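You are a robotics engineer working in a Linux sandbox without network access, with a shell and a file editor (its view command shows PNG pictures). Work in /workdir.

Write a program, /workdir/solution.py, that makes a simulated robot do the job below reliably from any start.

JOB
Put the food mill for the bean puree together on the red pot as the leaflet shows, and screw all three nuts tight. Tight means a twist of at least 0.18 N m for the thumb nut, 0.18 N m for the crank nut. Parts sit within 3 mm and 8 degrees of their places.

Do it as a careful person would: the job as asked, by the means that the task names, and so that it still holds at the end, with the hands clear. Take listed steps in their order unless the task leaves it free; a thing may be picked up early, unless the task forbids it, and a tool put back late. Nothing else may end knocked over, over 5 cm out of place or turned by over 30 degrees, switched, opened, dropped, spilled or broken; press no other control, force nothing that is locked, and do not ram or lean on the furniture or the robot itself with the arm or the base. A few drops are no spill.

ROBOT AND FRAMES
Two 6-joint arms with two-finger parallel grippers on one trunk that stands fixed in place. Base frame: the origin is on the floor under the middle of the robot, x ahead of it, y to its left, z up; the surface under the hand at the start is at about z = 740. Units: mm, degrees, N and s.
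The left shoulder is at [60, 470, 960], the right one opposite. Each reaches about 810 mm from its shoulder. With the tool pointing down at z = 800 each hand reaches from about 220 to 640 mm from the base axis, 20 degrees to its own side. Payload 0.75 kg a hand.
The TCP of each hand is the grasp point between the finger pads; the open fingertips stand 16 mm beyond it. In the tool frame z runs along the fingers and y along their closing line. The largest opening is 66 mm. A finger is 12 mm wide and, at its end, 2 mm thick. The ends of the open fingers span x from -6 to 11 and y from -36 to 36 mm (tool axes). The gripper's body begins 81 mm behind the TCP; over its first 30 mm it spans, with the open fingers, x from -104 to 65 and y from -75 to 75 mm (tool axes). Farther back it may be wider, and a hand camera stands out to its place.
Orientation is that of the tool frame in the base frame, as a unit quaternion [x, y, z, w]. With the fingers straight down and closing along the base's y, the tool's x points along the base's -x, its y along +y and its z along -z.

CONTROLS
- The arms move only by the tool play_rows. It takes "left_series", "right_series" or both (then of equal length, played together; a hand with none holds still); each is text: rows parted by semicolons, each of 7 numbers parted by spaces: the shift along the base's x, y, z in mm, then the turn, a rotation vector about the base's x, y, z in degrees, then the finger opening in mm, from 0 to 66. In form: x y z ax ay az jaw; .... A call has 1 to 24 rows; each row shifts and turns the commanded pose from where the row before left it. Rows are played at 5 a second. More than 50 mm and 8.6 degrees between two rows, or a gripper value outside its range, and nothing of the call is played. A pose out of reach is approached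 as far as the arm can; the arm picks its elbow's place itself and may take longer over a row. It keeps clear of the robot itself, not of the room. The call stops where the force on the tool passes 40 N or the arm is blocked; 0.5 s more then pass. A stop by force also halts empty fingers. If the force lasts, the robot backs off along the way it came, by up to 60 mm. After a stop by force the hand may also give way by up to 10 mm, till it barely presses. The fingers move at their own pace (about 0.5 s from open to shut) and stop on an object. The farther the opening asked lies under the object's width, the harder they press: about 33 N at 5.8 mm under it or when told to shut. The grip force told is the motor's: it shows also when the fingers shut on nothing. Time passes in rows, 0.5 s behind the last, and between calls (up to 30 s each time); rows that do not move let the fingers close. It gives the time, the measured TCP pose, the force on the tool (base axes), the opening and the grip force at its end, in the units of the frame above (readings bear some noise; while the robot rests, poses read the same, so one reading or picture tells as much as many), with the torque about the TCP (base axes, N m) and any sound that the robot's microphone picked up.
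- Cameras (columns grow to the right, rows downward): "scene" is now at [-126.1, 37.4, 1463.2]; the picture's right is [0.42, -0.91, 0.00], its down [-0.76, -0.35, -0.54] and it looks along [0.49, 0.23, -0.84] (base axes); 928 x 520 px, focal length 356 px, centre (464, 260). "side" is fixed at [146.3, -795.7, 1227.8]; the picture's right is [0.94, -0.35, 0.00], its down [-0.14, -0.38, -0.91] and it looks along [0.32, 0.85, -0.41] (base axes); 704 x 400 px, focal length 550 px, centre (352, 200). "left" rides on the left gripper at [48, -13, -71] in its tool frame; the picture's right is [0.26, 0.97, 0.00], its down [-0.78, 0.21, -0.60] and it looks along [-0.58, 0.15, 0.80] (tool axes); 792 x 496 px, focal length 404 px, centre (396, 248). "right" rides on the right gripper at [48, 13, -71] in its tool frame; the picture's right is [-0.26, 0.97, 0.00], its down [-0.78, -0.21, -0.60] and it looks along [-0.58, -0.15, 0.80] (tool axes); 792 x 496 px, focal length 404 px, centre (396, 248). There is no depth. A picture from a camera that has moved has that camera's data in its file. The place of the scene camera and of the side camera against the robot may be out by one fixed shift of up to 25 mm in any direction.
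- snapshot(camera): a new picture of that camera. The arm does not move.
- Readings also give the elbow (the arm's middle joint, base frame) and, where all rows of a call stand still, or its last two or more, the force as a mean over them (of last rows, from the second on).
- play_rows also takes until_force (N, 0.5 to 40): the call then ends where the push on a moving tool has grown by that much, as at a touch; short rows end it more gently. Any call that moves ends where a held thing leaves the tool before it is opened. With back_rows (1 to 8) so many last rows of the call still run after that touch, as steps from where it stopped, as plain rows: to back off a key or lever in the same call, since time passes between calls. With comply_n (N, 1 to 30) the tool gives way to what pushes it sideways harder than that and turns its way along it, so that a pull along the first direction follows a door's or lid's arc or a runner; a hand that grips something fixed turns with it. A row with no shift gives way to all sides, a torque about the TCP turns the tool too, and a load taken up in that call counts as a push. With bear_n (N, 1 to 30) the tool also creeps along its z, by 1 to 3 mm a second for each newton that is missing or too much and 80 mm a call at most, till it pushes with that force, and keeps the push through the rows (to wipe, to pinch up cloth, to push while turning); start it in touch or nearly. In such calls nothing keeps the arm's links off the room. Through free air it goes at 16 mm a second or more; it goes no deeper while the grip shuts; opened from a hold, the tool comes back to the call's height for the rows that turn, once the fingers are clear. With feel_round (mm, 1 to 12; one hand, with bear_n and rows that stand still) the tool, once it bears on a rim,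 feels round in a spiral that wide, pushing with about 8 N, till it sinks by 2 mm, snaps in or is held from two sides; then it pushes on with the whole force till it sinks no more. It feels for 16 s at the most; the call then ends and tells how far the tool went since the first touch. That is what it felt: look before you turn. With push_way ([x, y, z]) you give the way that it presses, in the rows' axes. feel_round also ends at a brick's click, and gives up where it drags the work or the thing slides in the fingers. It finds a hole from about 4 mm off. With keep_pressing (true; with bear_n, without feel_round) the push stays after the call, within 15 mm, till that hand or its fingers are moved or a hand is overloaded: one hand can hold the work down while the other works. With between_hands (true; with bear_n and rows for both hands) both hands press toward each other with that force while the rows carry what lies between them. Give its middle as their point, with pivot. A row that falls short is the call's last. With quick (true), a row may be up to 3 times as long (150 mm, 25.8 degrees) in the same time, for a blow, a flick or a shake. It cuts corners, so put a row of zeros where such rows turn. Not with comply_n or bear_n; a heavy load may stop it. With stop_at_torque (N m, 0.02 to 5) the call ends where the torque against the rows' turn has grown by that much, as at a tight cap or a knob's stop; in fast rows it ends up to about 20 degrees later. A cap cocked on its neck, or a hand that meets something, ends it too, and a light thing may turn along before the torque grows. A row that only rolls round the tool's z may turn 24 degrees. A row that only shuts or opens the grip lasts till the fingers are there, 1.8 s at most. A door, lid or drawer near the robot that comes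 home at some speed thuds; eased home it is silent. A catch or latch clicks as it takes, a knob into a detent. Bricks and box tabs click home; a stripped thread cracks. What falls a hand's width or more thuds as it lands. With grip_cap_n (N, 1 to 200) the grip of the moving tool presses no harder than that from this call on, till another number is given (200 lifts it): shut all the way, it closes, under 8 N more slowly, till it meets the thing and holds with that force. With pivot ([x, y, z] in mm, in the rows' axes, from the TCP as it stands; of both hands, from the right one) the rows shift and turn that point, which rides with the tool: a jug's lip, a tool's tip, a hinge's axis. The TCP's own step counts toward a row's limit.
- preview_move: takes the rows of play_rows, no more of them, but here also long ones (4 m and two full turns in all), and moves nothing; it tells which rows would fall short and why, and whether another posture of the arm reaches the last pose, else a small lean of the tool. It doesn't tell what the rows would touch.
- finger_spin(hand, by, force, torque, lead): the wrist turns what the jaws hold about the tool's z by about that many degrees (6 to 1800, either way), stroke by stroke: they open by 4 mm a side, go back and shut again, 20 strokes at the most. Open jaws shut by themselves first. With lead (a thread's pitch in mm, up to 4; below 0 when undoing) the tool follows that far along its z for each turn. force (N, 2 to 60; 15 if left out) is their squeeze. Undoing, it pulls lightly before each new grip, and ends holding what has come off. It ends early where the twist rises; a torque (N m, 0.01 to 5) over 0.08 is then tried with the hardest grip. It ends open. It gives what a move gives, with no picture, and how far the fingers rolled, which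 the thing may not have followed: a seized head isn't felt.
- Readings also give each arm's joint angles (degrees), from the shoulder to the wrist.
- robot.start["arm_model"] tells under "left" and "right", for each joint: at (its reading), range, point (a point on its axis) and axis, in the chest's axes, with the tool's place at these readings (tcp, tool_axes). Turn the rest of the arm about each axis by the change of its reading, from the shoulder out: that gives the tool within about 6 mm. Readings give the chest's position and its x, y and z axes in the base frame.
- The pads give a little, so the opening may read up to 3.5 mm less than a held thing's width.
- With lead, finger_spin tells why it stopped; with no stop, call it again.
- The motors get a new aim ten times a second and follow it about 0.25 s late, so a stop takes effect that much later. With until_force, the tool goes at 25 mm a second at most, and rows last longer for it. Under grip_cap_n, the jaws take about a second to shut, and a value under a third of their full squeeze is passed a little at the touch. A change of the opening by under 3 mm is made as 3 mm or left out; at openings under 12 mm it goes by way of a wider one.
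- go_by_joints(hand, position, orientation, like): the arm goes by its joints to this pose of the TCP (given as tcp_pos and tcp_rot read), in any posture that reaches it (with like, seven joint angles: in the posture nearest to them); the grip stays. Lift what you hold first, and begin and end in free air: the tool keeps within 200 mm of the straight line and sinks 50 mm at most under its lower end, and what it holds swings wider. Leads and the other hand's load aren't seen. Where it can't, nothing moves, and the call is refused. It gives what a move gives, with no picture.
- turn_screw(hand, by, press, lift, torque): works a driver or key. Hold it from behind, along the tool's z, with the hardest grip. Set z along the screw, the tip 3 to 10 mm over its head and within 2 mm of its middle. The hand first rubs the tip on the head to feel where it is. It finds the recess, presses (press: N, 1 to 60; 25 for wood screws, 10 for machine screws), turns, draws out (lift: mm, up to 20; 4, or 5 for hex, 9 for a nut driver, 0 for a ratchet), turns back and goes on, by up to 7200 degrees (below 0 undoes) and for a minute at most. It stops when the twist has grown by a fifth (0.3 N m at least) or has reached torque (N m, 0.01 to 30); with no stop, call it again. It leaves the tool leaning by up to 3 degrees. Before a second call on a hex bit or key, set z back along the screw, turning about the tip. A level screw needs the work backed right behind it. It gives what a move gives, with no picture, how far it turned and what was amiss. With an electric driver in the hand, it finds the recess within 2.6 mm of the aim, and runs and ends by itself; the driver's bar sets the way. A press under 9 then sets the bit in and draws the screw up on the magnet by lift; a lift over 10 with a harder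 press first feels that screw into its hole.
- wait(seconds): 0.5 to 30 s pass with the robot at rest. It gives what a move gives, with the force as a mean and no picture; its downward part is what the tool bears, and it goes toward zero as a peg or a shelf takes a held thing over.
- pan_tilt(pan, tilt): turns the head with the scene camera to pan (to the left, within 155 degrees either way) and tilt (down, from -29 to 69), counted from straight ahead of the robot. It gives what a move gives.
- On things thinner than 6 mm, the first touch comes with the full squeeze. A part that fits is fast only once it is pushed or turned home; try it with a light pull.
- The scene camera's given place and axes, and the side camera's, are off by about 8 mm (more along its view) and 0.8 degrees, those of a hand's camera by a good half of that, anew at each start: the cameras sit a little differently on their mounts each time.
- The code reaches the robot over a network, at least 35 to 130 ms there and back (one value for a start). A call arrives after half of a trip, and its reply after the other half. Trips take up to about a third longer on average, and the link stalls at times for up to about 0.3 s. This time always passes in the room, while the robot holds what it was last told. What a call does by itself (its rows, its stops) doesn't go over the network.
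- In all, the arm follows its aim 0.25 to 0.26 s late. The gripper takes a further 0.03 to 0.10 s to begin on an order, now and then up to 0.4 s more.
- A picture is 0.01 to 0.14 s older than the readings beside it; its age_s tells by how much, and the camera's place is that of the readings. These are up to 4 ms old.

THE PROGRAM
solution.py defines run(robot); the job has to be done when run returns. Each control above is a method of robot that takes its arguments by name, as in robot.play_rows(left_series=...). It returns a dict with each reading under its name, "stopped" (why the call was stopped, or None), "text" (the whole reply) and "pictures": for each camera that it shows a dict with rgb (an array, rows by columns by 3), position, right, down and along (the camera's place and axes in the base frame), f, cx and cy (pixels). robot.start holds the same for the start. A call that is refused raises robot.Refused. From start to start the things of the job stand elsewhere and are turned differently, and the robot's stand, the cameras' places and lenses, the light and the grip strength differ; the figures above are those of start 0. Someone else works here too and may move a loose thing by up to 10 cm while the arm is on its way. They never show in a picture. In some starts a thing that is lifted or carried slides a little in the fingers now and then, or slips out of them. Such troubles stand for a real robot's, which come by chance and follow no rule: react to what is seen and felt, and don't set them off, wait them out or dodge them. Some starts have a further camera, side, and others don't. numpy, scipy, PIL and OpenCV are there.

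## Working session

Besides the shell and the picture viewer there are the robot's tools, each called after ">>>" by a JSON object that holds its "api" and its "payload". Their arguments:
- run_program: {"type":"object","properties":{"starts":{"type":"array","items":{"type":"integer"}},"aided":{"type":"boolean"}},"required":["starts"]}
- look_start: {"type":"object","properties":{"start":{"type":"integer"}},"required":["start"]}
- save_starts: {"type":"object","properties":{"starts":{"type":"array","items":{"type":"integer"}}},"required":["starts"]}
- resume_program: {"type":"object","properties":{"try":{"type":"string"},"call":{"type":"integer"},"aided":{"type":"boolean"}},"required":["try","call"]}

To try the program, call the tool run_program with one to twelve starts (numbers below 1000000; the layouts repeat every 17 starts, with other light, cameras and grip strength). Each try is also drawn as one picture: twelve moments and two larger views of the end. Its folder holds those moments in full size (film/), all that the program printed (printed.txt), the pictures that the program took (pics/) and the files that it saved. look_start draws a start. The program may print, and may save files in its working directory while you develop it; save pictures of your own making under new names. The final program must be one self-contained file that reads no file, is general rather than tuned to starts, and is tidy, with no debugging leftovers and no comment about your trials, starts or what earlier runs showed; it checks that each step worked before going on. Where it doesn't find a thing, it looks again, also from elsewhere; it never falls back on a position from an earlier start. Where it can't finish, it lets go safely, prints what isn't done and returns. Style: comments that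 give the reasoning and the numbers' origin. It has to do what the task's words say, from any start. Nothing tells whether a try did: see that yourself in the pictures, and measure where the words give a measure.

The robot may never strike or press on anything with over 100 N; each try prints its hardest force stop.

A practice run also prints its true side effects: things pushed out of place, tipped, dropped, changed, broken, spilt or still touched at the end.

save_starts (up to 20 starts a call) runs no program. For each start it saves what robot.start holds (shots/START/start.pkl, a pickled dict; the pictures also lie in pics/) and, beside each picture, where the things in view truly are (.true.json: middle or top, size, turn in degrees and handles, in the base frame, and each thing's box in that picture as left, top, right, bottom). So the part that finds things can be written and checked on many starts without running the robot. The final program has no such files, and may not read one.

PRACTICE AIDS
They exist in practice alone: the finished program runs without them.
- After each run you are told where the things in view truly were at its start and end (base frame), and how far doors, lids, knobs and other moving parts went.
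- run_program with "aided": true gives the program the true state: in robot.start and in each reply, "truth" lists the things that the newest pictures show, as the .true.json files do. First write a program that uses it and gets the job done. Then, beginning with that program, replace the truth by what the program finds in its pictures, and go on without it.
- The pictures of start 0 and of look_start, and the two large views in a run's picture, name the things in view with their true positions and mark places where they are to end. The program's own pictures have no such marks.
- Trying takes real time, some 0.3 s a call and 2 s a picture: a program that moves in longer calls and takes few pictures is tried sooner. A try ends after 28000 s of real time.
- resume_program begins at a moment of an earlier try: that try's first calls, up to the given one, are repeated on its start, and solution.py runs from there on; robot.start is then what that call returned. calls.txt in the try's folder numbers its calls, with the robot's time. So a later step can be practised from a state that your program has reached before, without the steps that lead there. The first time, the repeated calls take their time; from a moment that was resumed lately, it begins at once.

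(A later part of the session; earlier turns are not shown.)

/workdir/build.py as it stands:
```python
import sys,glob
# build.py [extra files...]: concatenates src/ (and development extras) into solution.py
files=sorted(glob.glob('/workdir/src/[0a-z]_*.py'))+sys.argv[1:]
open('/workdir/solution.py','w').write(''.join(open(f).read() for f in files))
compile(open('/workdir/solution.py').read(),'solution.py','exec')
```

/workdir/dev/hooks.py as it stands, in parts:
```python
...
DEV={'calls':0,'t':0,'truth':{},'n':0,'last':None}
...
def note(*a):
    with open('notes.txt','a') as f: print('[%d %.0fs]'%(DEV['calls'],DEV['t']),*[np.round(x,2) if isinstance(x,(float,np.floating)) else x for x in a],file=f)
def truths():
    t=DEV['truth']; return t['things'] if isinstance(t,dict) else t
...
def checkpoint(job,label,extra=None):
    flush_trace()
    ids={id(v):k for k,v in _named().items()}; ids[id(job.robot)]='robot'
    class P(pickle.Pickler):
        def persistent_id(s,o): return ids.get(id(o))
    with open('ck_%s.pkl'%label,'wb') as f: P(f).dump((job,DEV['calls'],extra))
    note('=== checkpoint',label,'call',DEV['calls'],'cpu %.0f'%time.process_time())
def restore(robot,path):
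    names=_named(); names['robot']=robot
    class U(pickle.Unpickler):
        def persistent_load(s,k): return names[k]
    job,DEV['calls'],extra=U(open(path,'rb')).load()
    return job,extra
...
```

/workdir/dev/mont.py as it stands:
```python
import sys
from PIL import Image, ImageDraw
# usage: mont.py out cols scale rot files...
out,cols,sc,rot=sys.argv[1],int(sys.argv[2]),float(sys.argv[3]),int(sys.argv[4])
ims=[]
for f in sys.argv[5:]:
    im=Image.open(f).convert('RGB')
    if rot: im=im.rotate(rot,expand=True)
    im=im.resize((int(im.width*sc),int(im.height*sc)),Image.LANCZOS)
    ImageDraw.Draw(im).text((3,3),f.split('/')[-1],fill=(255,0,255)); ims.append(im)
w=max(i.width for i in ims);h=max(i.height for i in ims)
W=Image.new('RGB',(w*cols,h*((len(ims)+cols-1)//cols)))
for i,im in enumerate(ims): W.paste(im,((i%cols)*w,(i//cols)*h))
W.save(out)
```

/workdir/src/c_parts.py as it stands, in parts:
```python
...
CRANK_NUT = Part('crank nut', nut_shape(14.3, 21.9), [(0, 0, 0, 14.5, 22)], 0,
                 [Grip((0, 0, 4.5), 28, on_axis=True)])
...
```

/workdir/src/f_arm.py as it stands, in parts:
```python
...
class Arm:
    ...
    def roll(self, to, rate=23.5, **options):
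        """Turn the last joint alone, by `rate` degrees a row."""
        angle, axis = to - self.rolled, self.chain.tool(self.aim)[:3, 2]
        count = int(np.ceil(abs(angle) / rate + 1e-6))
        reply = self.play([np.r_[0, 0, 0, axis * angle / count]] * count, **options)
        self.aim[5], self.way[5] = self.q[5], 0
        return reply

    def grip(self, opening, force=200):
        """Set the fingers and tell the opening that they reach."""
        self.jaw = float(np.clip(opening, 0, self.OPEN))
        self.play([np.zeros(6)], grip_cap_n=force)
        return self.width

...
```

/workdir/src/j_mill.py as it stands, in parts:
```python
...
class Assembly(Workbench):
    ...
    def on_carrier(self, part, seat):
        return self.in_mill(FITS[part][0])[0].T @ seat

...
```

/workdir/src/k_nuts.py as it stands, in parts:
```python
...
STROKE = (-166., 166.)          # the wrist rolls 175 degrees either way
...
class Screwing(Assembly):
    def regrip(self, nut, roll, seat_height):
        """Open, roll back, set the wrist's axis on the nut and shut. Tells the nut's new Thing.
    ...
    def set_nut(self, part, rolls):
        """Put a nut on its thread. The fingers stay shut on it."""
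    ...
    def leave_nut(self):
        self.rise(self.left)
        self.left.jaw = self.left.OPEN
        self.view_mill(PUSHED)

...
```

>>> {"api": "run_program", "payload": {"starts": [13,10,9,3], "aided": true}}

```text
start 13: the program ran to its end; ended at 196 s after 95 calls; force stops 0; side effects: none; picture: runs/021_start13/film.png
truly, at the start (base frame, mm): enamel pot middle [538.0, 220.0, 782.0], turned -88.0 degrees; mill bowl middle [569.0, 507.0, 790.0], turned 92.0 degrees; sieve disc middle [578.0, -158.0, 749.0], turned -115.0 degrees; mill paddle middle [571.0, 17.0, 792.0], turned 47.0 degrees; spacer bush middle [327.0, -48.0, 761.0], turned 63.0 degrees; bridge bar middle [340.0, 543.0, 745.0], turned -99.0 degrees; crank middle [336.0, 101.0, 763.0], turned 168.0 degrees; thumb nut middle [353.0, 168.0, 749.0], turned 105.0 degrees; thumb nut middle [343.0, -212.0, 749.0], turned -142.0 degrees; crank nut middle [442.0, -157.0, 751.0], turned 138.0 degrees
truly, at the end (base frame, mm): enamel pot middle [538.0, 220.0, 782.0], turned -88.0 degrees; mill bowl middle [548.0, 493.0, 790.0], turned 93.0 degrees; sieve disc middle [578.0, -158.0, 749.0], turned -115.0 degrees; mill paddle middle [571.0, 17.0, 792.0], turned 47.0 degrees; spacer bush middle [327.0, -48.0, 761.0], turned 63.0 degrees; bridge bar middle [340.0, 543.0, 745.0], turned -99.0 degrees; crank middle [336.0, 101.0, 763.0], turned 168.0 degrees; thumb nut middle [353.0, 168.0, 749.0], turned 105.0 degrees; thumb nut middle [343.0, -212.0, 749.0], turned -142.0 degrees; crank nut middle [442.0, -157.0, 751.0], turned 138.0 degrees; pan rack middle [430.0, -704.0, 796.0], turned -90.0 degrees; rice pan middle [412.0, -514.0, 761.0], turned -90.0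 degrees; bean pan middle [610.0, -498.0, 761.0], turned -90.0 degrees

start 10: the program crashed; ended at 164 s after 75 calls; force stops 0; side effects: none; picture: runs/021_start10/film.png
truly, at the start (base frame, mm): enamel pot middle [474.0, 146.0, 782.0], turned -88.0 degrees; mill bowl middle [527.0, 467.0, 790.0], turned 77.0 degrees; sieve disc middle [505.0, -246.0, 749.0], turned 89.0 degrees; mill paddle middle [589.0, -96.0, 792.0], turned 115.0 degrees; spacer bush middle [283.0, 29.0, 761.0], turned 75.0 degrees; bridge bar middle [327.0, 400.0, 745.0], turned 81.0 degrees; crank middle [353.0, -163.0, 763.0], turned -138.0 degrees; thumb nut middle [432.0, -79.0, 749.0], turned -121.0 degrees; thumb nut middle [402.0, -334.0, 749.0], turned -9.0 degrees; crank nut middle [404.0, -25.0, 751.0], turned -151.0 degrees
truly, at the end (base frame, mm): enamel pot middle [474.0, 146.0, 782.0], turned -87.0 degrees; mill bowl middle [497.0, 385.0, 796.0], turned 77.0 degrees; sieve disc middle [505.0, -246.0, 749.0], turned 89.0 degrees; mill paddle middle [589.0, -96.0, 792.0], turned 115.0 degrees; spacer bush middle [283.0, 29.0, 761.0], turned 75.0 degrees; bridge bar middle [327.0, 400.0, 745.0], turned 81.0 degrees; crank middle [353.0, -163.0, 763.0], turned -138.0 degrees; thumb nut middle [432.0, -79.0, 749.0], turned -121.0 degrees; thumb nut middle [402.0, -334.0, 749.0], turned -9.0 degrees; crank nut middle [404.0, -25.0, 751.0], turned -151.0 degrees; rice pan middle [362.0, -614.0, 761.0], turned -90.0 degrees; pan rack middle [380.0, -804.0, 796.0], turned -90.0 degrees; bean pan middle [560.0, -598.0, 761.0], turned -90.0 degrees; leaflet middle [795.0, 110.0, 873.0], turned -95.0 degrees; small inner pot middle [610.0, -804.0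, 810.0], turned -90.0 degrees
Traceback (most recent call last):
  File "solution.py", line 2178, in run
    try: (globals().get('main') or _run)(robot)
         ~~~~~~~~~~~~~~~~~~~~~~~~~~~~~~~^^^^^^^
  File "solution.py", line 2202, in main
    g=best(); note('---',name,g.grip.place,g.yaw,room.cost('left',bowl.T@g.G,g.grip.opening),'before',tr('mill bowl'))
  File "solution.py", line 2198, in best
    g=min(c,key=lambda g:room.cost('left',bowl.T@g.G,g.grip.opening))
  File "solution.py", line 2198, in <lambda>
    g=min(c,key=lambda g:room.cost('left',bowl.T@g.G,g.grip.opening))
                                          ^^^^^^
AttributeError: 'NoneType' object has no attribute 'T'

start 9: the program ran to its end; ended at 220 s after 104 calls; force stops 0; side effects: none; picture: runs/021_start9/film.png
truly, at the start (base frame, mm): enamel pot middle [457.0, 260.0, 782.0], turned -81.0 degrees; mill bowl middle [479.0, 578.0, 790.0], turned -96.0 degrees; sieve disc middle [463.0, -131.0, 749.0], turned -153.0 degrees; mill paddle middle [263.0, -229.0, 792.0], turned -138.0 degrees; spacer bush middle [597.0, -37.0, 761.0], turned 63.0 degrees; bridge bar middle [271.0, 548.0, 745.0], turned 100.0 degrees; crank middle [395.0, 58.0, 763.0], turned 146.0 degrees; thumb nut middle [278.0, 72.0, 749.0], turned -92.0 degrees; thumb nut middle [289.0, 8.0, 749.0], turned 93.0 degrees; crank nut middle [279.0, -60.0, 751.0], turned -77.0 degrees; leaflet middle [732.0, 331.0, 873.0], turned -87.0 degrees
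truly, at the end (base frame, mm): enamel pot middle [457.0, 260.0, 782.0], turned -81.0 degrees; mill bowl middle [478.0, 568.0, 790.0], turned -99.0 degrees; sieve disc middle [463.0, -131.0, 749.0], turned -153.0 degrees; mill paddle middle [263.0, -229.0, 792.0], turned -138.0 degrees; spacer bush middle [597.0, -37.0, 761.0], turned 63.0 degrees; bridge bar middle [271.0, 548.0, 745.0], turned 100.0 degrees; crank middle [395.0, 58.0, 763.0], turned 146.0 degrees; thumb nut middle [278.0, 72.0, 749.0], turned -92.0 degrees; thumb nut middle [289.0, 8.0, 749.0], turned 93.0 degrees; crank nut middle [279.0, -60.0, 751.0], turned -77.0 degrees; pan rack middle [330.0, -704.0, 796.0], turned -90.0 degrees; rice pan middle [312.0, -514.0, 761.0], turned -90.0 degrees; bean pan middle [510.0, -498.0, 761.0], turned -90.0 degrees; small inner pot middle [560.0, -704.0, 810.0], turned -90.0 degrees; leaflet middle [732.0, 331.0, 873.0], turned -87.0 degrees

start 3: the program ran to its end; ended at 227 s after 107 calls; force stops 0; side effects: none; picture: runs/021_start3/film.png
truly, at the start (base frame, mm): enamel pot middle [519.0, 189.0, 782.0], turned -84.0 degrees; mill bowl middle [535.0, 492.0, 790.0], turned 85.0 degrees; sieve disc middle [594.0, -218.0, 749.0], turned 172.0 degrees; mill paddle middle [561.0, -39.0, 792.0], turned -124.0 degrees; spacer bush middle [351.0, -222.0, 761.0], turned 14.0 degrees; bridge bar middle [333.0, 455.0, 745.0], turned 89.0 degrees; crank middle [312.0, 162.0, 763.0], turned -108.0 degrees; thumb nut middle [368.0, -73.0, 749.0], turned 4.0 degrees; thumb nut middle [425.0, -224.0, 749.0], turned -80.0 degrees; crank nut middle [449.0, -60.0, 751.0], turned 164.0 degrees
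truly, at the end (base frame, mm): enamel pot middle [519.0, 189.0, 782.0], turned -84.0 degrees; mill bowl middle [536.0, 487.0, 790.0], turned 83.0 degrees; sieve disc middle [594.0, -218.0, 749.0], turned 172.0 degrees; mill paddle middle [561.0, -39.0, 792.0], turned -124.0 degrees; spacer bush middle [351.0, -222.0, 761.0], turned 14.0 degrees; bridge bar middle [333.0, 455.0, 745.0], turned 89.0 degrees; crank middle [312.0, 162.0, 763.0], turned -108.0 degrees; thumb nut middle [368.0, -73.0, 749.0], turned 4.0 degrees; thumb nut middle [425.0, -224.0, 749.0], turned -80.0 degrees; crank nut middle [449.0, -60.0, 751.0], turned 164.0 degrees; rice pan middle [362.0, -564.0, 761.0], turned -90.0 degrees; pan rack middle [380.0, -754.0, 796.0], turned -90.0 degrees; bean pan middle [560.0, -548.0, 761.0], turned -90.0 degrees; small inner pot middle [610.0, -754.0, 810.0], turned -90.0 degrees
```

```bash
cd /workdir; for s in 13 10 9 3; do echo "== $s"; grep -v found runs/021_start$s/notes.txt | cut -c1-170; done
```

```text
== 13
[7 32s] --- stud [-113.1    0.    79. ] 270 0.33 before ([569.0, 507.0, 790.0], 92.0, 0, [740.0, 840.0])
[15 46s] gripped mill bowl 4.9 [ 0.54 -0.    0.05]
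[15 46s] force 32.8 ([569.0, 504.0, 790.0], 92.0, 0, [740.0, 840.0])
[17 48s] up20 5.1 ([569.0, 502.0, 798.0], 91.0, 3, [740.0, 857.0]) [1.4, -0.5, -7.1] [-0.33, -0.12, -0.04]
[19 51s] up45 5.1 ([571.0, 500.0, 830.0], 91.0, 4, [770.0, 890.0])
[22 55s] shake 5.1 ([570.0, 501.0, 832.0], 91.0, 3, [773.0, 892.0])
[25 59s] shake 5.1 ([572.0, 501.0, 830.0], 91.0, 3, [772.0, 889.0])
[27 70s] wait 5.1 ([570.0, 502.0, 825.0], 91.0, 3, [767.0, 884.0])
[32 80s] --- rim61 [ 0.  94.8 61.5] 0 2.26 before ([570.0, 504.0, 790.0], 92.0, 0, [740.0, 840.0])
[40 94s] gripped mill bowl 2.3 [-0.29  0.    1.03]
[40 94s] force 33.5 ([573.0, 494.0, 790.0], 85.0, 0, [740.0, 840.0])
[42 96s] up20 2.4 ([568.0, 495.0, 799.0], 85.0, 3, [743.0, 856.0]) [-0.3, 0.7, -7.6] [-0.04, 0.22, -0.05]
[44 98s] up45 2.4 ([572.0, 496.0, 830.0], 86.0, 2, [776.0, 884.0])
[47 103s] shake 2.4 ([572.0, 495.0, 832.0], 85.0, 2, [777.0, 886.0])
[50 107s] shake 2.4 ([570.0, 494.0, 831.0], 85.0, 2, [776.0, 887.0])
[52 118s] wait 2.4 ([569.0, 495.0, 829.0], 85.0, 3, [773.0, 886.0])
[57 128s] --- stud [-113.1    0.    79. ] 270 0.19 before ([574.0, 497.0, 790.0], 85.0, 0, [740.0, 840.0])
[64 141s] gripped mill bowl 4.9 [0.3  0.   1.54]
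[64 141s] force 33.3 ([574.0, 494.0, 790.0], 85.0, 0, [740.0, 840.0])
[66 143s] up20 5.1 ([573.0, 492.0, 799.0], 83.0, 2, [742.0, 856.0]) [1.0, 1.1, -8.5] [-0.3, -0.09, -0.05]
[68 146s] up45 5.1 ([577.0, 491.0, 830.0], 83.0, 3, [772.0, 887.0])
[71 150s] shake 5.1 ([576.0, 487.0, 830.0], 83.0, 3, [772.0, 888.0])
[74 154s] shake 5.1 ([576.0, 492.0, 831.0], 84.0, 2, [774.0, 889.0])
[76 164s] wait 5.1 ([574.0, 494.0, 829.0], 84.0, 2, [773.0, 885.0])
[81 176s] --- rim64 [ 0.  94.8 64. ] 0 2.06 before ([574.0, 494.0, 790.0], 84.0, 0, [740.0, 840.0])
[89 188s] gripped mill bowl 2.5 [-0.82 -0.   -0.64]
[89 188s] force 33.3 ([575.0, 483.0, 790.0], 77.0, 0, [740.0, 840.0])
[91 191s] up20 2.8 ([570.0, 484.0, 796.0], 78.0, 6, [735.0, 857.0]) [-0.2, -0.3, -7.9] [0.02, 0.13, -0.03]
[93 193s] up45 3.8 ([565.0, 487.0, 807.0], 78.0, 18, [724.0, 889.0])
[94 195s] STOPPED stopped in row 5 (left hand): the held thing left the tool; the commanded pose is now the measured one
[94 195s] TROUBLE the left arm was stopped: stopped in row 5 (left hand): the held thing left the tool; the commanded pose is now the measured one
[95 196s] end cpu 23
== 10
[7 33s] --- stud [-113.1    0.    79. ] 270 0.12 before ([527.0, 467.0, 790.0], 77.0, 0, [740.0, 840.0])
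[16 48s] gripped mill bowl 5.0 [ 0.27 -0.    1.41]
[16 48s] force 20.3 ([525.0, 467.0, 790.0], 79.0, 0, [740.0, 840.0])
[18 51s] up20 5.7 ([526.0, 464.0, 795.0], 79.0, 5, [732.0, 858.0]) [-0.2, 0.7, -7.1] [-0.21, -0.02, 0.04]
[20 53s] up45 6.5 ([524.0, 458.0, 815.0], 79.0, 10, [740.0, 890.0])
[23 57s] shake 6.6 ([525.0, 459.0, 815.0], 79.0, 9, [741.0, 890.0])
[26 62s] shake 6.6 ([524.0, 460.0, 813.0], 79.0, 9, [738.0, 887.0])
[28 73s] wait 6.6 ([522.0, 461.0, 811.0], 79.0, 9, [737.0, 885.0])
[33 84s] --- rim61 [ 0.  94.8 61.5] 0 2.03 before ([525.0, 465.0, 790.0], 79.0, 0, [740.0, 840.0])
[43 101s] gripped mill bowl 3.0 [-1.26  0.   -0.49]
[43 101s] force 20.4 ([525.0, 465.0, 790.0], 79.0, 0, [740.0, 841.0])
[45 104s] up20 3.6 ([520.0, 463.0, 796.0], 78.0, 5, [736.0, 855.0]) [-0.6, 0.3, -7.7] [0.06, 0.1, 0.01]
[47 106s] up45 4.0 ([522.0, 465.0, 823.0], 79.0, 7, [762.0, 885.0])
[50 111s] shake 5.6 ([519.0, 466.0, 810.0], 80.0, 14, [736.0, 884.0])
[53 115s] shake 5.7 ([519.0, 468.0, 809.0], 79.0, 15, [734.0, 884.0])
[55 126s] wait 5.7 ([517.0, 468.0, 807.0], 79.0, 15, [731.0, 883.0])
[60 138s] --- stud [-113.1    0.    79. ] 270 0.17 before ([525.0, 466.0, 790.0], 79.0, 0, [740.0, 840.0])
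[67 150s] gripped mill bowl 5.1 [ 0.84 -0.    0.99]
[67 150s] force 20.1 ([525.0, 466.0, 790.0], 79.0, 0, [740.0, 840.0])
[69 153s] up20 5.6 ([524.0, 465.0, 795.0], 78.0, 5, [733.0, 858.0]) [0.3, -0.8, -7.3] [-0.26, -0.06, 0.05]
[71 155s] up45 6.5 ([525.0, 460.0, 817.0], 78.0, 9, [743.0, 891.0])
[72 157s] STOPPED stopped in row 7 (left hand): the held thing left the tool; the commanded pose is now the measured one
[72 157s] TROUBLE the left arm was stopped: stopped in row 7 (left hand): the held thing left the tool; the commanded pose is now the measured one
[75 164s] end cpu 23
== 9
[7 32s] --- stud [-113.1    0.    79. ] 270 0.11 before ([479.0, 578.0, 790.0], -96.0, 0, [740.0, 840.0])
[14 43s] gripped mill bowl 4.8 [-0.26 -0.   -0.03]
[14 43s] force 32.9 ([479.0, 577.0, 790.0], -96.0, 0, [740.0, 840.0])
[16 46s] up20 5.2 ([478.0, 574.0, 800.0], -96.0, 3, [742.0, 858.0]) [0.5, 0.9, -8.1] [-0.28, -0.1, -0.05]
[18 48s] up45 5.2 ([480.0, 574.0, 829.0], -96.0, 3, [771.0, 887.0])
[21 52s] shake 5.2 ([480.0, 575.0, 830.0], -96.0, 3, [771.0, 888.0])
[24 56s] shake 5.2 ([479.0, 575.0, 830.0], -96.0, 3, [772.0, 888.0])
[26 67s] wait 5.2 ([478.0, 575.0, 828.0], -96.0, 3, [770.0, 886.0])
[31 79s] --- rim61 [ 0.  94.8 61.5] 0 1.64 before ([480.0, 575.0, 790.0], -96.0, 0, [740.0, 840.0])
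[39 92s] gripped mill bowl 3.0 [ 0.44  0.   -0.41]
[39 92s] force 33.0 ([479.0, 572.0, 790.0], -98.0, 0, [740.0, 841.0])
[41 94s] up20 3.0 ([476.0, 571.0, 804.0], -98.0, 2, [749.0, 858.0]) [0.2, -0.8, -7.7] [0.08, 0.2, 0.08]
[43 96s] up45 3.0 ([478.0, 573.0, 832.0], -98.0, 1, [779.0, 885.0])
[46 100s] shake 3.0 ([477.0, 574.0, 833.0], -98.0, 1, [781.0, 885.0])
[49 104s] shake 3.0 ([479.0, 574.0, 834.0], -98.0, 2, [781.0, 887.0])
[51 115s] wait 3.0 ([478.0, 573.0, 832.0], -99.0, 2, [779.0, 885.0])
[56 126s] --- stud [-113.1    0.    79. ] 270 0.15 before ([478.0, 570.0, 790.0], -98.0, 0, [740.0, 840.0])
[64 140s] gripped mill bowl 4.8 [0.72 0.   1.33]
[64 140s] force 32.6 ([477.0, 570.0, 790.0], -97.0, 0, [740.0, 841.0])
[66 143s] up20 5.2 ([476.0, 568.0, 800.0], -97.0, 3, [741.0, 858.0]) [0.3, 0.3, -8.1] [-0.29, -0.04, -0.12]
[68 145s] up45 5.2 ([478.0, 568.0, 829.0], -97.0, 3, [770.0, 887.0])
[71 149s] shake 5.2 ([477.0, 565.0, 829.0], -98.0, 3, [769.0, 888.0])
[74 153s] shake 5.2 ([476.0, 569.0, 831.0], -97.0, 3, [773.0, 889.0])
[76 164s] wait 5.2 ([474.0, 569.0, 829.0], -97.0, 3, [771.0, 887.0])
[81 175s] --- rim64 [ 0.  94.8 64. ] 0 1.62 before ([479.0, 570.0, 790.0], -97.0, 0, [740.0, 840.0])
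[89 189s] gripped mill bowl 3.0 [-0.55  0.   -0.09]
[89 189s] force 32.9 ([477.0, 569.0, 790.0], -98.0, 0, [740.0, 840.0])
[91 191s] up20 3.0 ([473.0, 566.0, 802.0], -99.0, 2, [746.0, 857.0]) [-0.3, -1.4, -7.6] [0.11, 0.23, 0.04]
[93 193s] up45 3.0 ([477.0, 569.0, 833.0], -99.0, 2, [780.0, 887.0])
[96 197s] shake 3.0 ([477.0, 567.0, 834.0], -98.0, 1, [781.0, 887.0])
[99 201s] shake 3.0 ([476.0, 568.0, 834.0], -99.0, 2, [781.0, 887.0])
[101 212s] wait 3.0 ([475.0, 567.0, 832.0], -99.0, 2, [779.0, 886.0])
[104 220s] end cpu 23
== 3
[7 32s] --- stud [-113.1    0.    79. ] 270 0.24 before ([535.0, 492.0, 790.0], 85.0, 0, [740.0, 840.0])
[16 48s] gripped mill bowl 5.0 [ 0.07 -0.    2.02]
[16 48s] force 26.2 ([534.0, 491.0, 790.0], 86.0, 0, [740.0, 840.0])
[18 50s] up20 5.6 ([533.0, 488.0, 795.0], 87.0, 5, [732.0, 859.0]) [1.2, 1.1, -7.8] [-0.32, -0.06, 0.0]
[20 52s] up45 6.2 ([534.0, 486.0, 819.0], 87.0, 8, [750.0, 889.0])
[23 57s] shake 6.2 ([531.0, 484.0, 819.0], 87.0, 8, [749.0, 890.0])
[26 61s] shake 6.2 ([533.0, 484.0, 819.0], 87.0, 8, [748.0, 891.0])
[28 72s] wait 6.2 ([531.0, 485.0, 817.0], 87.0, 8, [746.0, 888.0])
[33 83s] --- rim61 [ 0.  94.8 61.5] 0 2.18 before ([531.0, 492.0, 790.0], 88.0, 0, [740.0, 840.0])
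[43 100s] gripped mill bowl 3.1 [-1.31  0.   -0.42]
[43 100s] force 25.7 ([531.0, 491.0, 790.0], 88.0, 0, [740.0, 840.0])
[45 102s] up20 3.1 ([529.0, 489.0, 801.0], 87.0, 2, [747.0, 855.0]) [-0.1, 0.8, -8.1] [0.09, 0.18, 0.01]
[47 104s] up45 3.1 ([530.0, 490.0, 829.0], 87.0, 3, [775.0, 884.0])
[50 109s] shake 3.4 ([528.0, 490.0, 830.0], 87.0, 4, [773.0, 888.0])
[53 113s] shake 3.6 ([528.0, 492.0, 828.0], 88.0, 5, [769.0, 886.0])
[55 124s] wait 3.6 ([526.0, 492.0, 825.0], 88.0, 6, [766.0, 885.0])
[60 135s] --- stud [-113.1    0.    79. ] 270 0.29 before ([533.0, 490.0, 790.0], 87.0, 0, [740.0, 840.0])
[67 147s] gripped mill bowl 5.0 [0.99 0.   0.79]
[67 147s] force 25.9 ([533.0, 490.0, 790.0], 87.0, 0, [740.0, 840.0])
[69 150s] up20 5.6 ([532.0, 485.0, 796.0], 86.0, 5, [732.0, 859.0]) [-0.1, -0.1, -7.6] [-0.29, -0.09, 0.04]
[71 152s] up45 6.2 ([534.0, 483.0, 818.0], 85.0, 8, [747.0, 889.0])
[74 156s] shake 6.2 ([534.0, 482.0, 820.0], 85.0, 8, [748.0, 891.0])
[77 160s] shake 6.2 ([535.0, 484.0, 820.0], 86.0, 8, [749.0, 891.0])
[79 171s] wait 6.2 ([535.0, 485.0, 818.0], 86.0, 8, [747.0, 889.0])
[84 182s] --- rim64 [ 0.  94.8 64. ] 0 2.11 before ([537.0, 490.0, 790.0], 85.0, 0, [740.0, 840.0])
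[92 196s] gripped mill bowl 2.8 [-0.31 -0.   -0.08]
[92 196s] force 25.7 ([536.0, 489.0, 790.0], 83.0, 0, [740.0, 840.0])
[94 198s] up20 3.1 ([533.0, 487.0, 802.0], 83.0, 3, [747.0, 857.0]) [1.5, -0.1, -8.2] [-0.02, 0.2, -0.01]
[96 200s] up45 3.1 ([536.0, 488.0, 830.0], 83.0, 2, [776.0, 884.0])
[99 205s] shake 3.4 ([533.0, 488.0, 831.0], 83.0, 4, [774.0, 887.0])
[102 209s] shake 3.4 ([533.0, 488.0, 829.0], 82.0, 5, [771.0, 887.0])
[104 220s] wait 3.4 ([532.0, 487.0, 827.0], 82.0, 5, [768.0, 885.0])
[107 227s] end cpu 22
```

```bash
cd /workdir; grep -E " crank \[" runs/020_start3/truth.txt | awk '{print $1,$3,$4,$5,$7,$9}' | uniq -f1 | tail -42 | tr '\n' ';'; echo; grep -E " mill paddle" runs/020_start3/truth.txt | awk '{print $1,$4,$5,$6,$8,$10}' | uniq -f4 | tail -32 | tr '\n' ';'; echo;  grep -E " mill bowl" runs/020_start3/truth.txt | awk '{print $1,$4,$5,$6,$8,$10}' | uniq -f4 | tail -22 | tr '\n' ';'; ls runs/020_start3/fit_06*
```

```text
571 [472.0, 172.0, 879.0] -125.0 6;572 [471.0, 172.0, 879.0] -122.0 1;577 [471.0, 170.0, 879.0] -123.0 1;578 [471.0, 171.0, 879.0] -122.0 1;582 [471.0, 171.0, 879.0] -123.0 1;594 [470.0, 171.0, 879.0] -123.0 1;598 [470.0, 171.0, 879.0] -122.0 1;599 [469.0, 173.0, 879.0] -120.0 2;600 [469.0, 172.0, 879.0] -120.0 1;607 [469.0, 171.0, 879.0] -121.0 1;610 [469.0, 172.0, 879.0] -121.0 1;611 [469.0, 171.0, 879.0] -121.0 1;612 [469.0, 172.0, 879.0] -121.0 1;616 [468.0, 172.0, 879.0] -121.0 1;617 [469.0, 172.0, 879.0] -121.0 1;620 [469.0, 172.0, 879.0] -120.0 1;621 [468.0, 172.0, 879.0] -120.0 1;622 [468.0, 171.0, 879.0] -120.0 1;626 [468.0, 172.0, 879.0] -121.0 1;627 [468.0, 171.0, 879.0] -120.0 1;628 [468.0, 171.0, 879.0] -121.0 1;631 [468.0, 171.0, 879.0] -120.0 1;632 [468.0, 171.0, 879.0] -120.0 2;633 [469.0, 171.0, 879.0] -121.0 1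;638 [468.0, 171.0, 879.0] -121.0 1;640 [469.0, 171.0, 879.0] -121.0 1;642 [468.0, 171.0, 879.0] -121.0 1;643 [469.0, 171.0, 879.0] -120.0 0;644 [468.0, 171.0, 879.0] -120.0 0;647 [469.0, 171.0, 879.0] -120.0 0;648 [468.0, 172.0, 879.0] -123.0 0;649 [466.0, 173.0, 879.0] -126.0 0;650 [465.0, 174.0, 879.0] -130.0 0;651 [463.0, 175.0, 879.0] -133.0 0;653 [463.0, 176.0, 879.0] -135.0 0;655 [462.0, 176.0, 879.0] -136.0 0;657 [462.0, 177.0, 879.0] -137.0 0;658 [462.0, 177.0, 879.0] -138.0 0;660 [462.0, 177.0, 879.0] -139.0 0;661 [461.0, 177.0, 879.0] -139.0 0;663 [465.0, 174.0, 879.0] -130.0 0;665 [462.0, 175.0, 879.0] -136.0 1;
571 [489.0, 200.0, 825.0] -125.0 0;578 [488.0, 199.0, 825.0] -128.0 0;579 [488.0, 199.0, 825.0] -129.0 0;583 [488.0, 199.0, 825.0] -130.0 0;594 [488.0, 199.0, 825.0] -129.0 0;599 [486.0, 202.0, 826.0] -127.0 1;600 [485.0, 201.0, 825.0] -126.0 0;606 [485.0, 200.0, 825.0] -127.0 0;611 [485.0, 201.0, 825.0] -128.0 1;612 [485.0, 201.0, 825.0] -127.0 1;613 [485.0, 201.0, 825.0] -127.0 0;616 [485.0, 201.0, 826.0] -128.0 0;617 [485.0, 201.0, 825.0] -127.0 0;627 [485.0, 200.0, 826.0] -127.0 1;628 [485.0, 200.0, 825.0] -126.0 0;632 [485.0, 200.0, 826.0] -126.0 1;633 [486.0, 200.0, 825.0] -126.0 0;638 [485.0, 200.0, 825.0] -128.0 0;642 [486.0, 200.0, 825.0] -128.0 1;643 [485.0, 200.0, 825.0] -127.0 0;648 [486.0, 200.0, 825.0] -131.0 0;649 [486.0, 200.0, 825.0] -134.0 0;650 [486.0, 200.0, 825.0] -137.0 0;651 [486.0, 199.0, 825.0] -140.0 0;653 [486.0, 199.0, 825.0] -142.0 0;655 [486.0, 199.0, 825.0] -143.0 0;657 [486.0, 199.0, 825.0] -144.0 0;658 [486.0, 199.0, 825.0] -145.0 0;660 [486.0, 199.0, 825.0] -146.0 0;662 [486.0, 199.0, 825.0] -147.0 0;663 [486.0, 199.0, 825.0] -137.0 0;665 [486.0, 199.0, 825.0] -144.0 1;
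299 [487.0, 198.0, 819.0] 74.0 1;300 [487.0, 198.0, 817.0] 74.0 0;305 [486.0, 198.0, 817.0] 75.0 0;320 [486.0, 201.0, 817.0] 76.0 0;326 [486.0, 202.0, 817.0] 77.0 0;327 [486.0, 202.0, 817.0] 76.0 0;343 [486.0, 202.0, 817.0] 75.0 0;344 [486.0, 202.0, 817.0] 76.0 0;346 [486.0, 202.0, 817.0] 75.0 0;397 [485.0, 201.0, 817.0] 76.0 0;400 [484.0, 201.0, 817.0] 75.0 0;408 [484.0, 201.0, 817.0] 74.0 0;409 [484.0, 200.0, 817.0] 75.0 0;416 [485.0, 200.0, 819.0] 75.0 1;417 [484.0, 201.0, 817.0] 74.0 0;423 [485.0, 200.0, 819.0] 74.0 1;424 [484.0, 201.0, 817.0] 74.0 0;429 [484.0, 201.0, 818.0] 74.0 1;430 [485.0, 201.0, 817.0] 74.0 0;437 [485.0, 201.0, 818.0] 73.0 0;449 [485.0, 201.0, 817.0] 72.0 0;457 [486.0, 201.0, 817.0] 71.0 0;runs/020_start3/fit_0602.jpg
runs/020_start3/fit_0609.jpg
runs/020_start3/fit_0614.jpg
runs/020_start3/fit_0619.jpg
runs/020_start3/fit_0624.jpg
runs/020_start3/fit_0630.jpg
runs/020_start3/fit_0635.jpg
runs/020_start3/fit_0641.jpg
runs/020_start3/fit_0646.jpg
runs/020_start3/fit_0671.jpg
```

```bash
cd /workdir; grep -E " crank \[" runs/020_start3/truth.txt | awk '{print $1,$3,$4,$5,$7,$9}' | uniq -f1 | head -40 | tr '\n' ';'; ls runs/020_start3/film runs/020_start3/pics | tr '\n' ' ' | cut -c1-600; python dev/mont.py /tmp/m.png 2 0.5 0 runs/020_start3/fit_0543.jpg runs/020_start3/fit_0646.jpg runs/020_start3/fit_0671.jpg runs/020_start3/fit_0486.jpg
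```

```text
1 [312.0, 162.0, 763.0] -108.0 0;474 [313.0, 162.0, 763.0] -108.0 0;475 [312.0, 160.0, 921.0] -109.0 1;477 [475.0, 143.0, 921.0] -105.0 6;479 [481.0, 169.0, 912.0] -104.0 6;481 [481.0, 168.0, 914.0] -105.0 5;482 [481.0, 168.0, 898.0] -105.0 6;484 [481.0, 169.0, 889.0] -105.0 6;485 [480.0, 168.0, 880.0] -104.0 3;487 [480.0, 168.0, 879.0] -104.0 1;536 [480.0, 168.0, 879.0] -105.0 1;547 [480.0, 167.0, 879.0] -105.0 1;552 [477.0, 167.0, 879.0] -107.0 1;553 [477.0, 168.0, 879.0] -107.0 1;554 [481.0, 166.0, 879.0] -104.0 1;556 [480.0, 166.0, 879.0] -103.0 1;558 [480.0, 167.0, 879.0] -103.0 1;559 [477.0, 169.0, 879.0] -106.0 1;563 [477.0, 170.0, 879.0] -106.0 1;565 [477.0, 170.0, 879.0] -107.0 1;566 [477.0, 170.0, 879.0] -106.0 1;570 [477.0, 170.0, 879.0] -107.0 1;571 [472.0, 172.0, 879.0] -125.0 6;572 [471.0, 172.0, 879.0] -122.0 1;577 [471.0, 170.0, 879.0] -123.0 1;578 [471.0, 171.0, 879.0] -122.0 1;582 [471.0, 171.0, 879.0] -123.0 1;594 [470.0, 171.0, 879.0] -123.0 1;598 [470.0, 171.0, 879.0] -122.0 1;599 [469.0, 173.0, 879.0] -120.0 2;600 [469.0, 172.0, 879.0] -120.0 1;607 [469.0, 171.0, 879.0] -121.0 1;610 [469.0, 172.0, 879.0] -121.0 1;611 [469.0, 171.0, 879.0] -121.0 1;612 [469.0, 172.0, 879.0] -121.0 1;616 [468.0, 172.0, 879.0] -121.0 1;617 [469.0, 172.0, 879.0] -121.0 1;620 [469.0, 172.0, 879.0] -120.0 1;621 [468.0, 172.0, 879.0] -120.0 1;622 [468.0, 171.0, 879.0] -120.0 1;runs/020_start3/film: 00_0s.png 01_51s.png 02_104s.png 03_150s.png 04_214s.png 05_299s.png 06_460s.png 07_637s.png 08_789s.png 09_926s.png 10_1149s.png 11_1339s.png  runs/020_start3/pics: 000_left.json 000_left.png 000_right.json 000_right.png 000_scene.json 000_scene.png 000_side.json 000_side.png 007_scene.json 007_scene.png 010_left.json 010_left.png 014_left.json 014_left.png 018_left.json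 018_left.png 031_left.json 031_left.png 034_left.json 034_left.png 038_left.json 038_left.png 041_left.json 041_left.png 049_left.json 049_left.png 053_left.json 053_left.png 055_left.json 055_left.png 0
```

View /tmp/m.png

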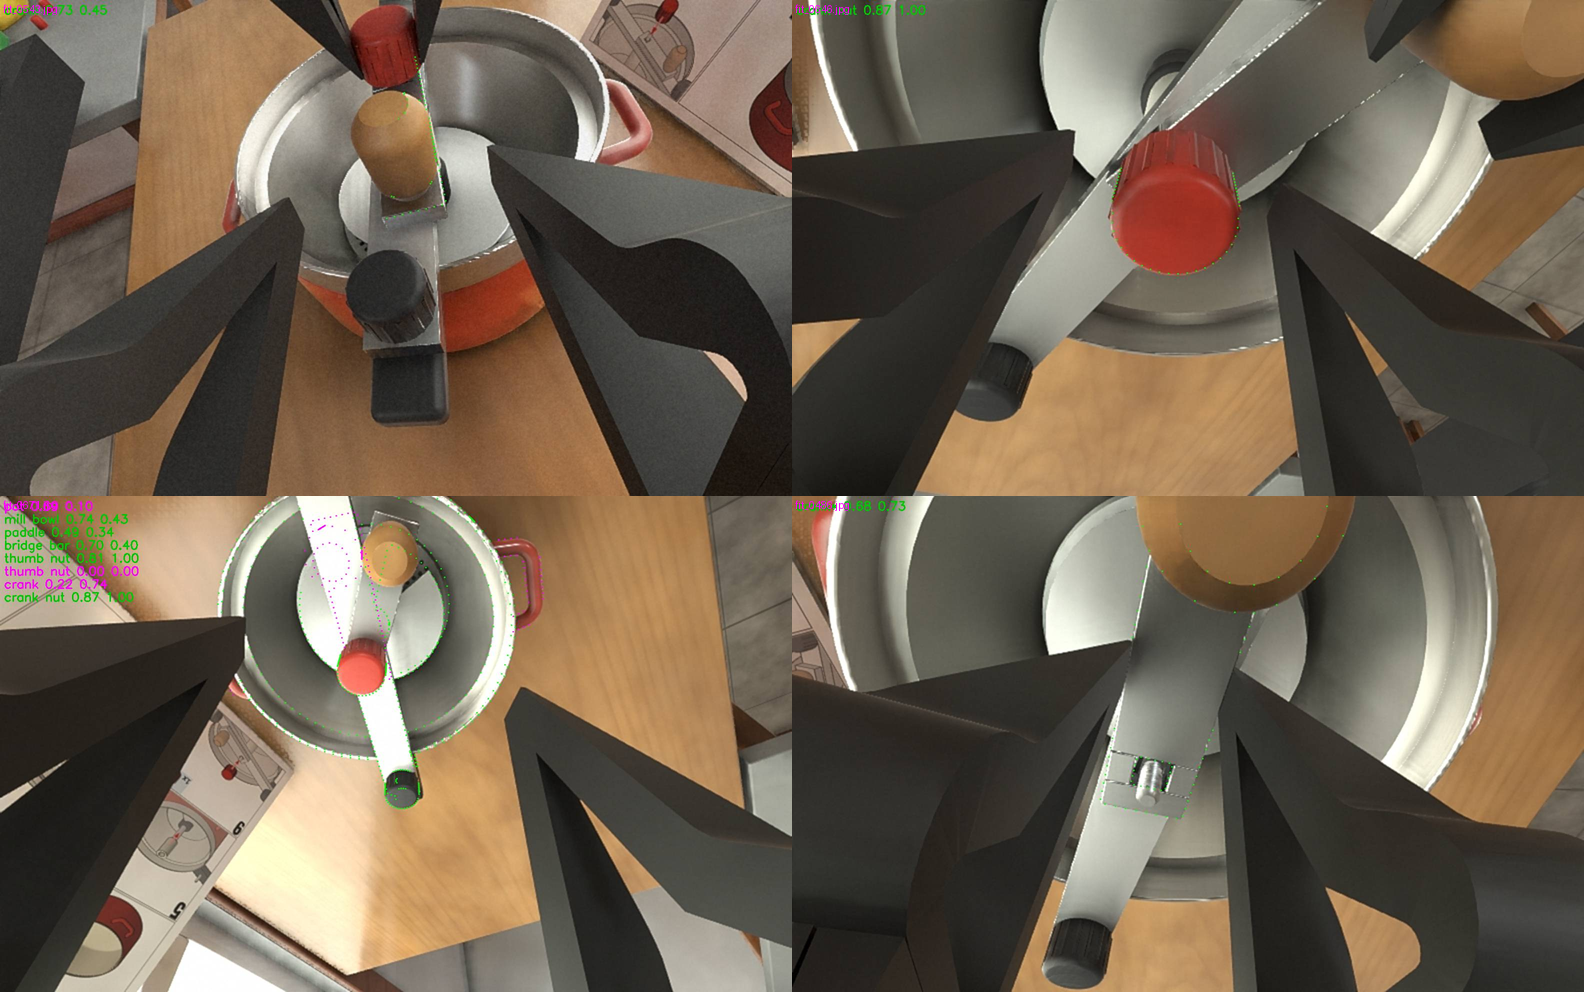

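```bash
cd /workdir; cat > dev/t4.py <<'EOF'

def tr(*names):
    return [(t['name'][-6:],t['yaw'],t['foot_top_z'][0]) for t in truths() if t['name'] in names]
def main(robot):
    job,_=restore(robot,'/workdir/runs/020_start3/ck_crank.pkl')
    N=('crank','crank nut','mill paddle','mill bowl')
    note(truths() if DEV['truth'] else '')
    nut,seat=job.set_nut(CRANK_NUT,STROKE); checkpoint(job,'cnut',(nut,seat))
    note([t for t in truths() if t['name']=='crank nut'])
    job.drags=[]; h=job.on_carrier(CRANK_NUT,seat)[2,3]; turned=0
    for i in range(9):
        a=job.left.rolled; note('before',tr(*N))
        job.left.roll(166,11,stop_at_torque=.11); turned+=job.left.rolled-a; note('stroke',turned/360,job.left.twist,tr(*N)); nut=job.regrip(nut,-166,h+2)
    job.left.grip(50); job.leave_nut(); note(tr(*N)); checkpoint(job,'down')
EOF
python build.py dev/hooks.py dev/t4.py; sed -n 488,493p runs/020_start3/calls.txt
```

```text
488 1000.3 s play_rows
489 1002.1 s play_rows
490 1004.6 s play_rows
491 1004.7 s snapshot
492 1023.4 s play_rows
493 1023.5 s snapshot
```

>>> {"api": "resume_program", "payload": {"try": "020_start3", "call": 491, "aided": true}}

```text
start 3: the program ran to its end; ended at 1260 s after 110 calls; force stops 0; side effects: none; picture: runs/022_start3/film.png
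truly, at the start (base frame, mm): enamel pot middle [519.0, 189.0, 782.0], turned -84.0 degrees; mill bowl middle [535.0, 492.0, 790.0], turned 85.0 degrees; sieve disc middle [594.0, -218.0, 749.0], turned 172.0 degrees; mill paddle middle [561.0, -39.0, 792.0], turned -124.0 degrees; spacer bush middle [351.0, -222.0, 761.0], turned 14.0 degrees; bridge bar middle [333.0, 455.0, 745.0], turned 89.0 degrees; crank middle [312.0, 162.0, 763.0], turned -108.0 degrees; thumb nut middle [368.0, -73.0, 749.0], turned 4.0 degrees; thumb nut middle [425.0, -224.0, 749.0], turned -80.0 degrees; crank nut middle [449.0, -60.0, 751.0], turned 164.0 degrees
truly, at the end (base frame, mm): enamel pot middle [486.0, 200.0, 782.0], turned -105.0 degrees; mill bowl middle [486.0, 201.0, 817.0], turned 70.0 degrees; sieve disc middle [487.0, 201.0, 779.0], turned -116.0 degrees; mill paddle middle [487.0, 201.0, 825.0], turned 179.0 degrees; spacer bush middle [487.0, 201.0, 824.0], turned 1.0 degrees; bridge bar middle [487.0, 201.0, 850.0], turned 70.0 degrees; crank middle [450.0, 203.0, 873.0], turned 180.0 degrees; thumb nut middle [525.0, 307.0, 864.0], turned -53.0 degrees; thumb nut middle [448.0, 95.0, 864.0], turned 111.0 degrees; crank nut middle [486.0, 202.0, 881.0], turned 6.0 degrees; rice pan middle [362.0, -564.0, 761.0], turned -90.0 degrees; pan rack middle [380.0, -754.0, 796.0], turned -90.0 degrees; leaflet middle [773.0, 109.0, 873.0], turned -88.0 degrees; bean pan middle [560.0, -548.0, 761.0], turned -90.0 degrees; small inner pot middle [610.0, -754.0, 810.0], turned -90.0 degrees
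```

```bash
cd /workdir; tail -42 runs/022_start3/notes.txt | cut -c1-330
```

```text
[529 1095s] seen ['mill bowl', 'paddle', 'bridge bar', 'thumb nut', 'crank']
[531 1097s]   in hand [-0.01 -0.05 -0.03 -0.02  0.3   0.01]
[531 1097s] seen ['mill bowl', 'paddle', 'bridge bar', 'thumb nut', 'crank']
[533 1100s]   in hand [ 0.01  0.01  0.   -0.03 -0.26 -0.  ]
[533 1100s] seen ['mill bowl', 'paddle', 'bridge bar', 'thumb nut', 'crank']
[533 1100s] lined up [-0.3   0.3  17.92  0.11 -0.1   0.25]
[534 1103s] pushed to 6.2 [-0.43  0.49  6.91  0.24 -0.41 -0.01]
[535 1103s]   in hand [ 0.21 -0.02 -0.3  -0.2   0.62 -0.  ]
[535 1103s] inserted [-0.87  0.43  6.6   0.27  0.23 -0.01]
[535 1103s] === checkpoint cnut call 535 cpu 15
[535 1103s] [{'name': 'crank nut', 'centre': [487.0, 201.0, 882.0], 'size': [28.0, 28.0, 22.0], 'yaw': -137.0, 'tilt': 0, 'foot_top_z': [871.0, 893.0]}]
[535 1103s] before [('l bowl', 71.0, 767.0), ('paddle', -109.0, 773.0), ('crank', -104.0, 855.0), ('nk nut', -137.0, 871.0)]
[536 1106s] stroke 0.26 0.09 [('l bowl', 71.0, 767.0), ('paddle', -113.0, 772.0), ('crank', -107.0, 855.0), ('nk nut', 127.0, 871.0)]
[542 1115s] regrip: nut up 4.08 [484.95 194.62] err [-0.42 -0.75  0.7  -0.09 -0.13] w 25.8 drag 0.01
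[542 1115s] before [('l bowl', 71.0, 767.0), ('paddle', -113.0, 772.0), ('crank', -107.0, 855.0), ('nk nut', 128.0, 871.0)]
[544 1122s] stroke 1.18 0.1 [('l bowl', 71.0, 767.0), ('paddle', -83.0, 773.0), ('crank', -79.0, 848.0), ('nk nut', 157.0, 871.0)]
[548 1129s] regrip: nut up 5.02 [484.05 195.24] err [ 0.62 -1.07  1.89 -0.39 -0.25] w 26.3 drag 0.03
[548 1129s] before [('l bowl', 71.0, 767.0), ('paddle', -80.0, 773.0), ('crank', -79.0, 847.0), ('nk nut', 159.0, 871.0)]
[550 1136s] stroke 2.1 0.09 [('l bowl', 70.0, 767.0), ('paddle', -44.0, 772.0), ('crank', -43.0, 842.0), ('nk nut', -168.0, 871.0)]
[554 1142s] regrip: nut up 4.99 [485.2  193.99] err [-0.92  1.66  2.46 -0.17 -0.34] w 26.9 drag 0.04
[554 1142s] before [('l bowl', 70.0, 767.0), ('paddle', -44.0, 772.0), ('crank', -45.0, 840.0), ('nk nut', -168.0, 871.0)]
[556 1154s] stroke 3.03 0.07 [('l bowl', 70.0, 767.0), ('paddle', 32.0, 773.0), ('crank', 32.0, 843.0), ('nk nut', -140.0, 871.0)]
[561 1162s] regrip: nut up 4.85 [484.53 193.75] err [-0.14  0.17  0.83 -0.15  0.02] w 26.9 drag 0.08
[561 1162s] before [('l bowl', 70.0, 767.0), ('paddle', 32.0, 773.0), ('crank', 32.0, 843.0), ('nk nut', -140.0, 871.0)]
[563 1172s] stroke 3.95 0.09 [('l bowl', 70.0, 767.0), ('paddle', -64.0, 773.0), ('crank', -65.0, 843.0), ('nk nut', -111.0, 870.0)]
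[569 1181s] regrip: nut up 4.04 [486.09 194.43] err [-1.67  0.92 -1.57  0.05  0.18] w 26.6 drag 0.04
[569 1181s] before [('l bowl', 70.0, 767.0), ('paddle', -64.0, 773.0), ('crank', -64.0, 843.0), ('nk nut', -111.0, 870.0)]
[571 1192s] stroke 4.87 0.07 [('l bowl', 70.0, 767.0), ('paddle', -32.0, 773.0), ('crank', -32.0, 841.0), ('nk nut', -83.0, 870.0)]
[575 1198s] regrip: nut up 3.84 [484.11 195.32] err [-0.46 -0.07  0.42  0.    0.08] w 25.8 drag 0.04
[575 1198s] before [('l bowl', 70.0, 767.0), ('paddle', -32.0, 772.0), ('crank', -33.0, 841.0), ('nk nut', -83.0, 870.0)]
[577 1208s] stroke 5.78 0.1 [('l bowl', 70.0, 767.0), ('paddle', 14.0, 772.0), ('crank', 15.0, 841.0), ('nk nut', -54.0, 870.0)]
[581 1214s] regrip: nut up 3.4 [483.5  195.32] err [-0.16 -0.1   1.54 -0.1   0.13] w 26.3 drag 0.02
[581 1214s] before [('l bowl', 70.0, 767.0), ('paddle', 14.0, 772.0), ('crank', 15.0, 842.0), ('nk nut', -54.0, 870.0)]
[583 1225s] stroke 6.7 0.07 [('l bowl', 70.0, 767.0), ('paddle', 48.0, 772.0), ('crank', 55.0, 855.0), ('nk nut', -23.0, 870.0)]
[589 1233s] regrip: nut up 4.55 [484.22 193.52] err [ 0.3   0.46 -3.43 -0.15  0.28] w 26.9 drag 0.05
[589 1233s] before [('l bowl', 70.0, 767.0), ('paddle', 48.0, 773.0), ('crank', 53.0, 854.0), ('nk nut', -23.0, 870.0)]
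[591 1245s] stroke 7.62 0.12 [('l bowl', 70.0, 767.0), ('paddle', 179.0, 772.0), ('crank', 176.0, 850.0), ('nk nut', 6.0, 869.0)]
[597 1255s] regrip: nut up 4.27 [483.16 194.96] err [ 0.61 -0.24  1.21 -0.5  -0.21] w 26.9 drag 0.04
[601 1260s] seen ['mill bowl', 'paddle', 'bridge bar', 'thumb nut', 'crank nut']
[601 1260s] [('l bowl', 70.0, 767.0), ('paddle', 179.0, 772.0), ('crank', 180.0, 840.0), ('nk nut', 6.0, 869.0)]
[601 1260s] === checkpoint down call 601 cpu 17
[601 1260s] end cpu 17
```

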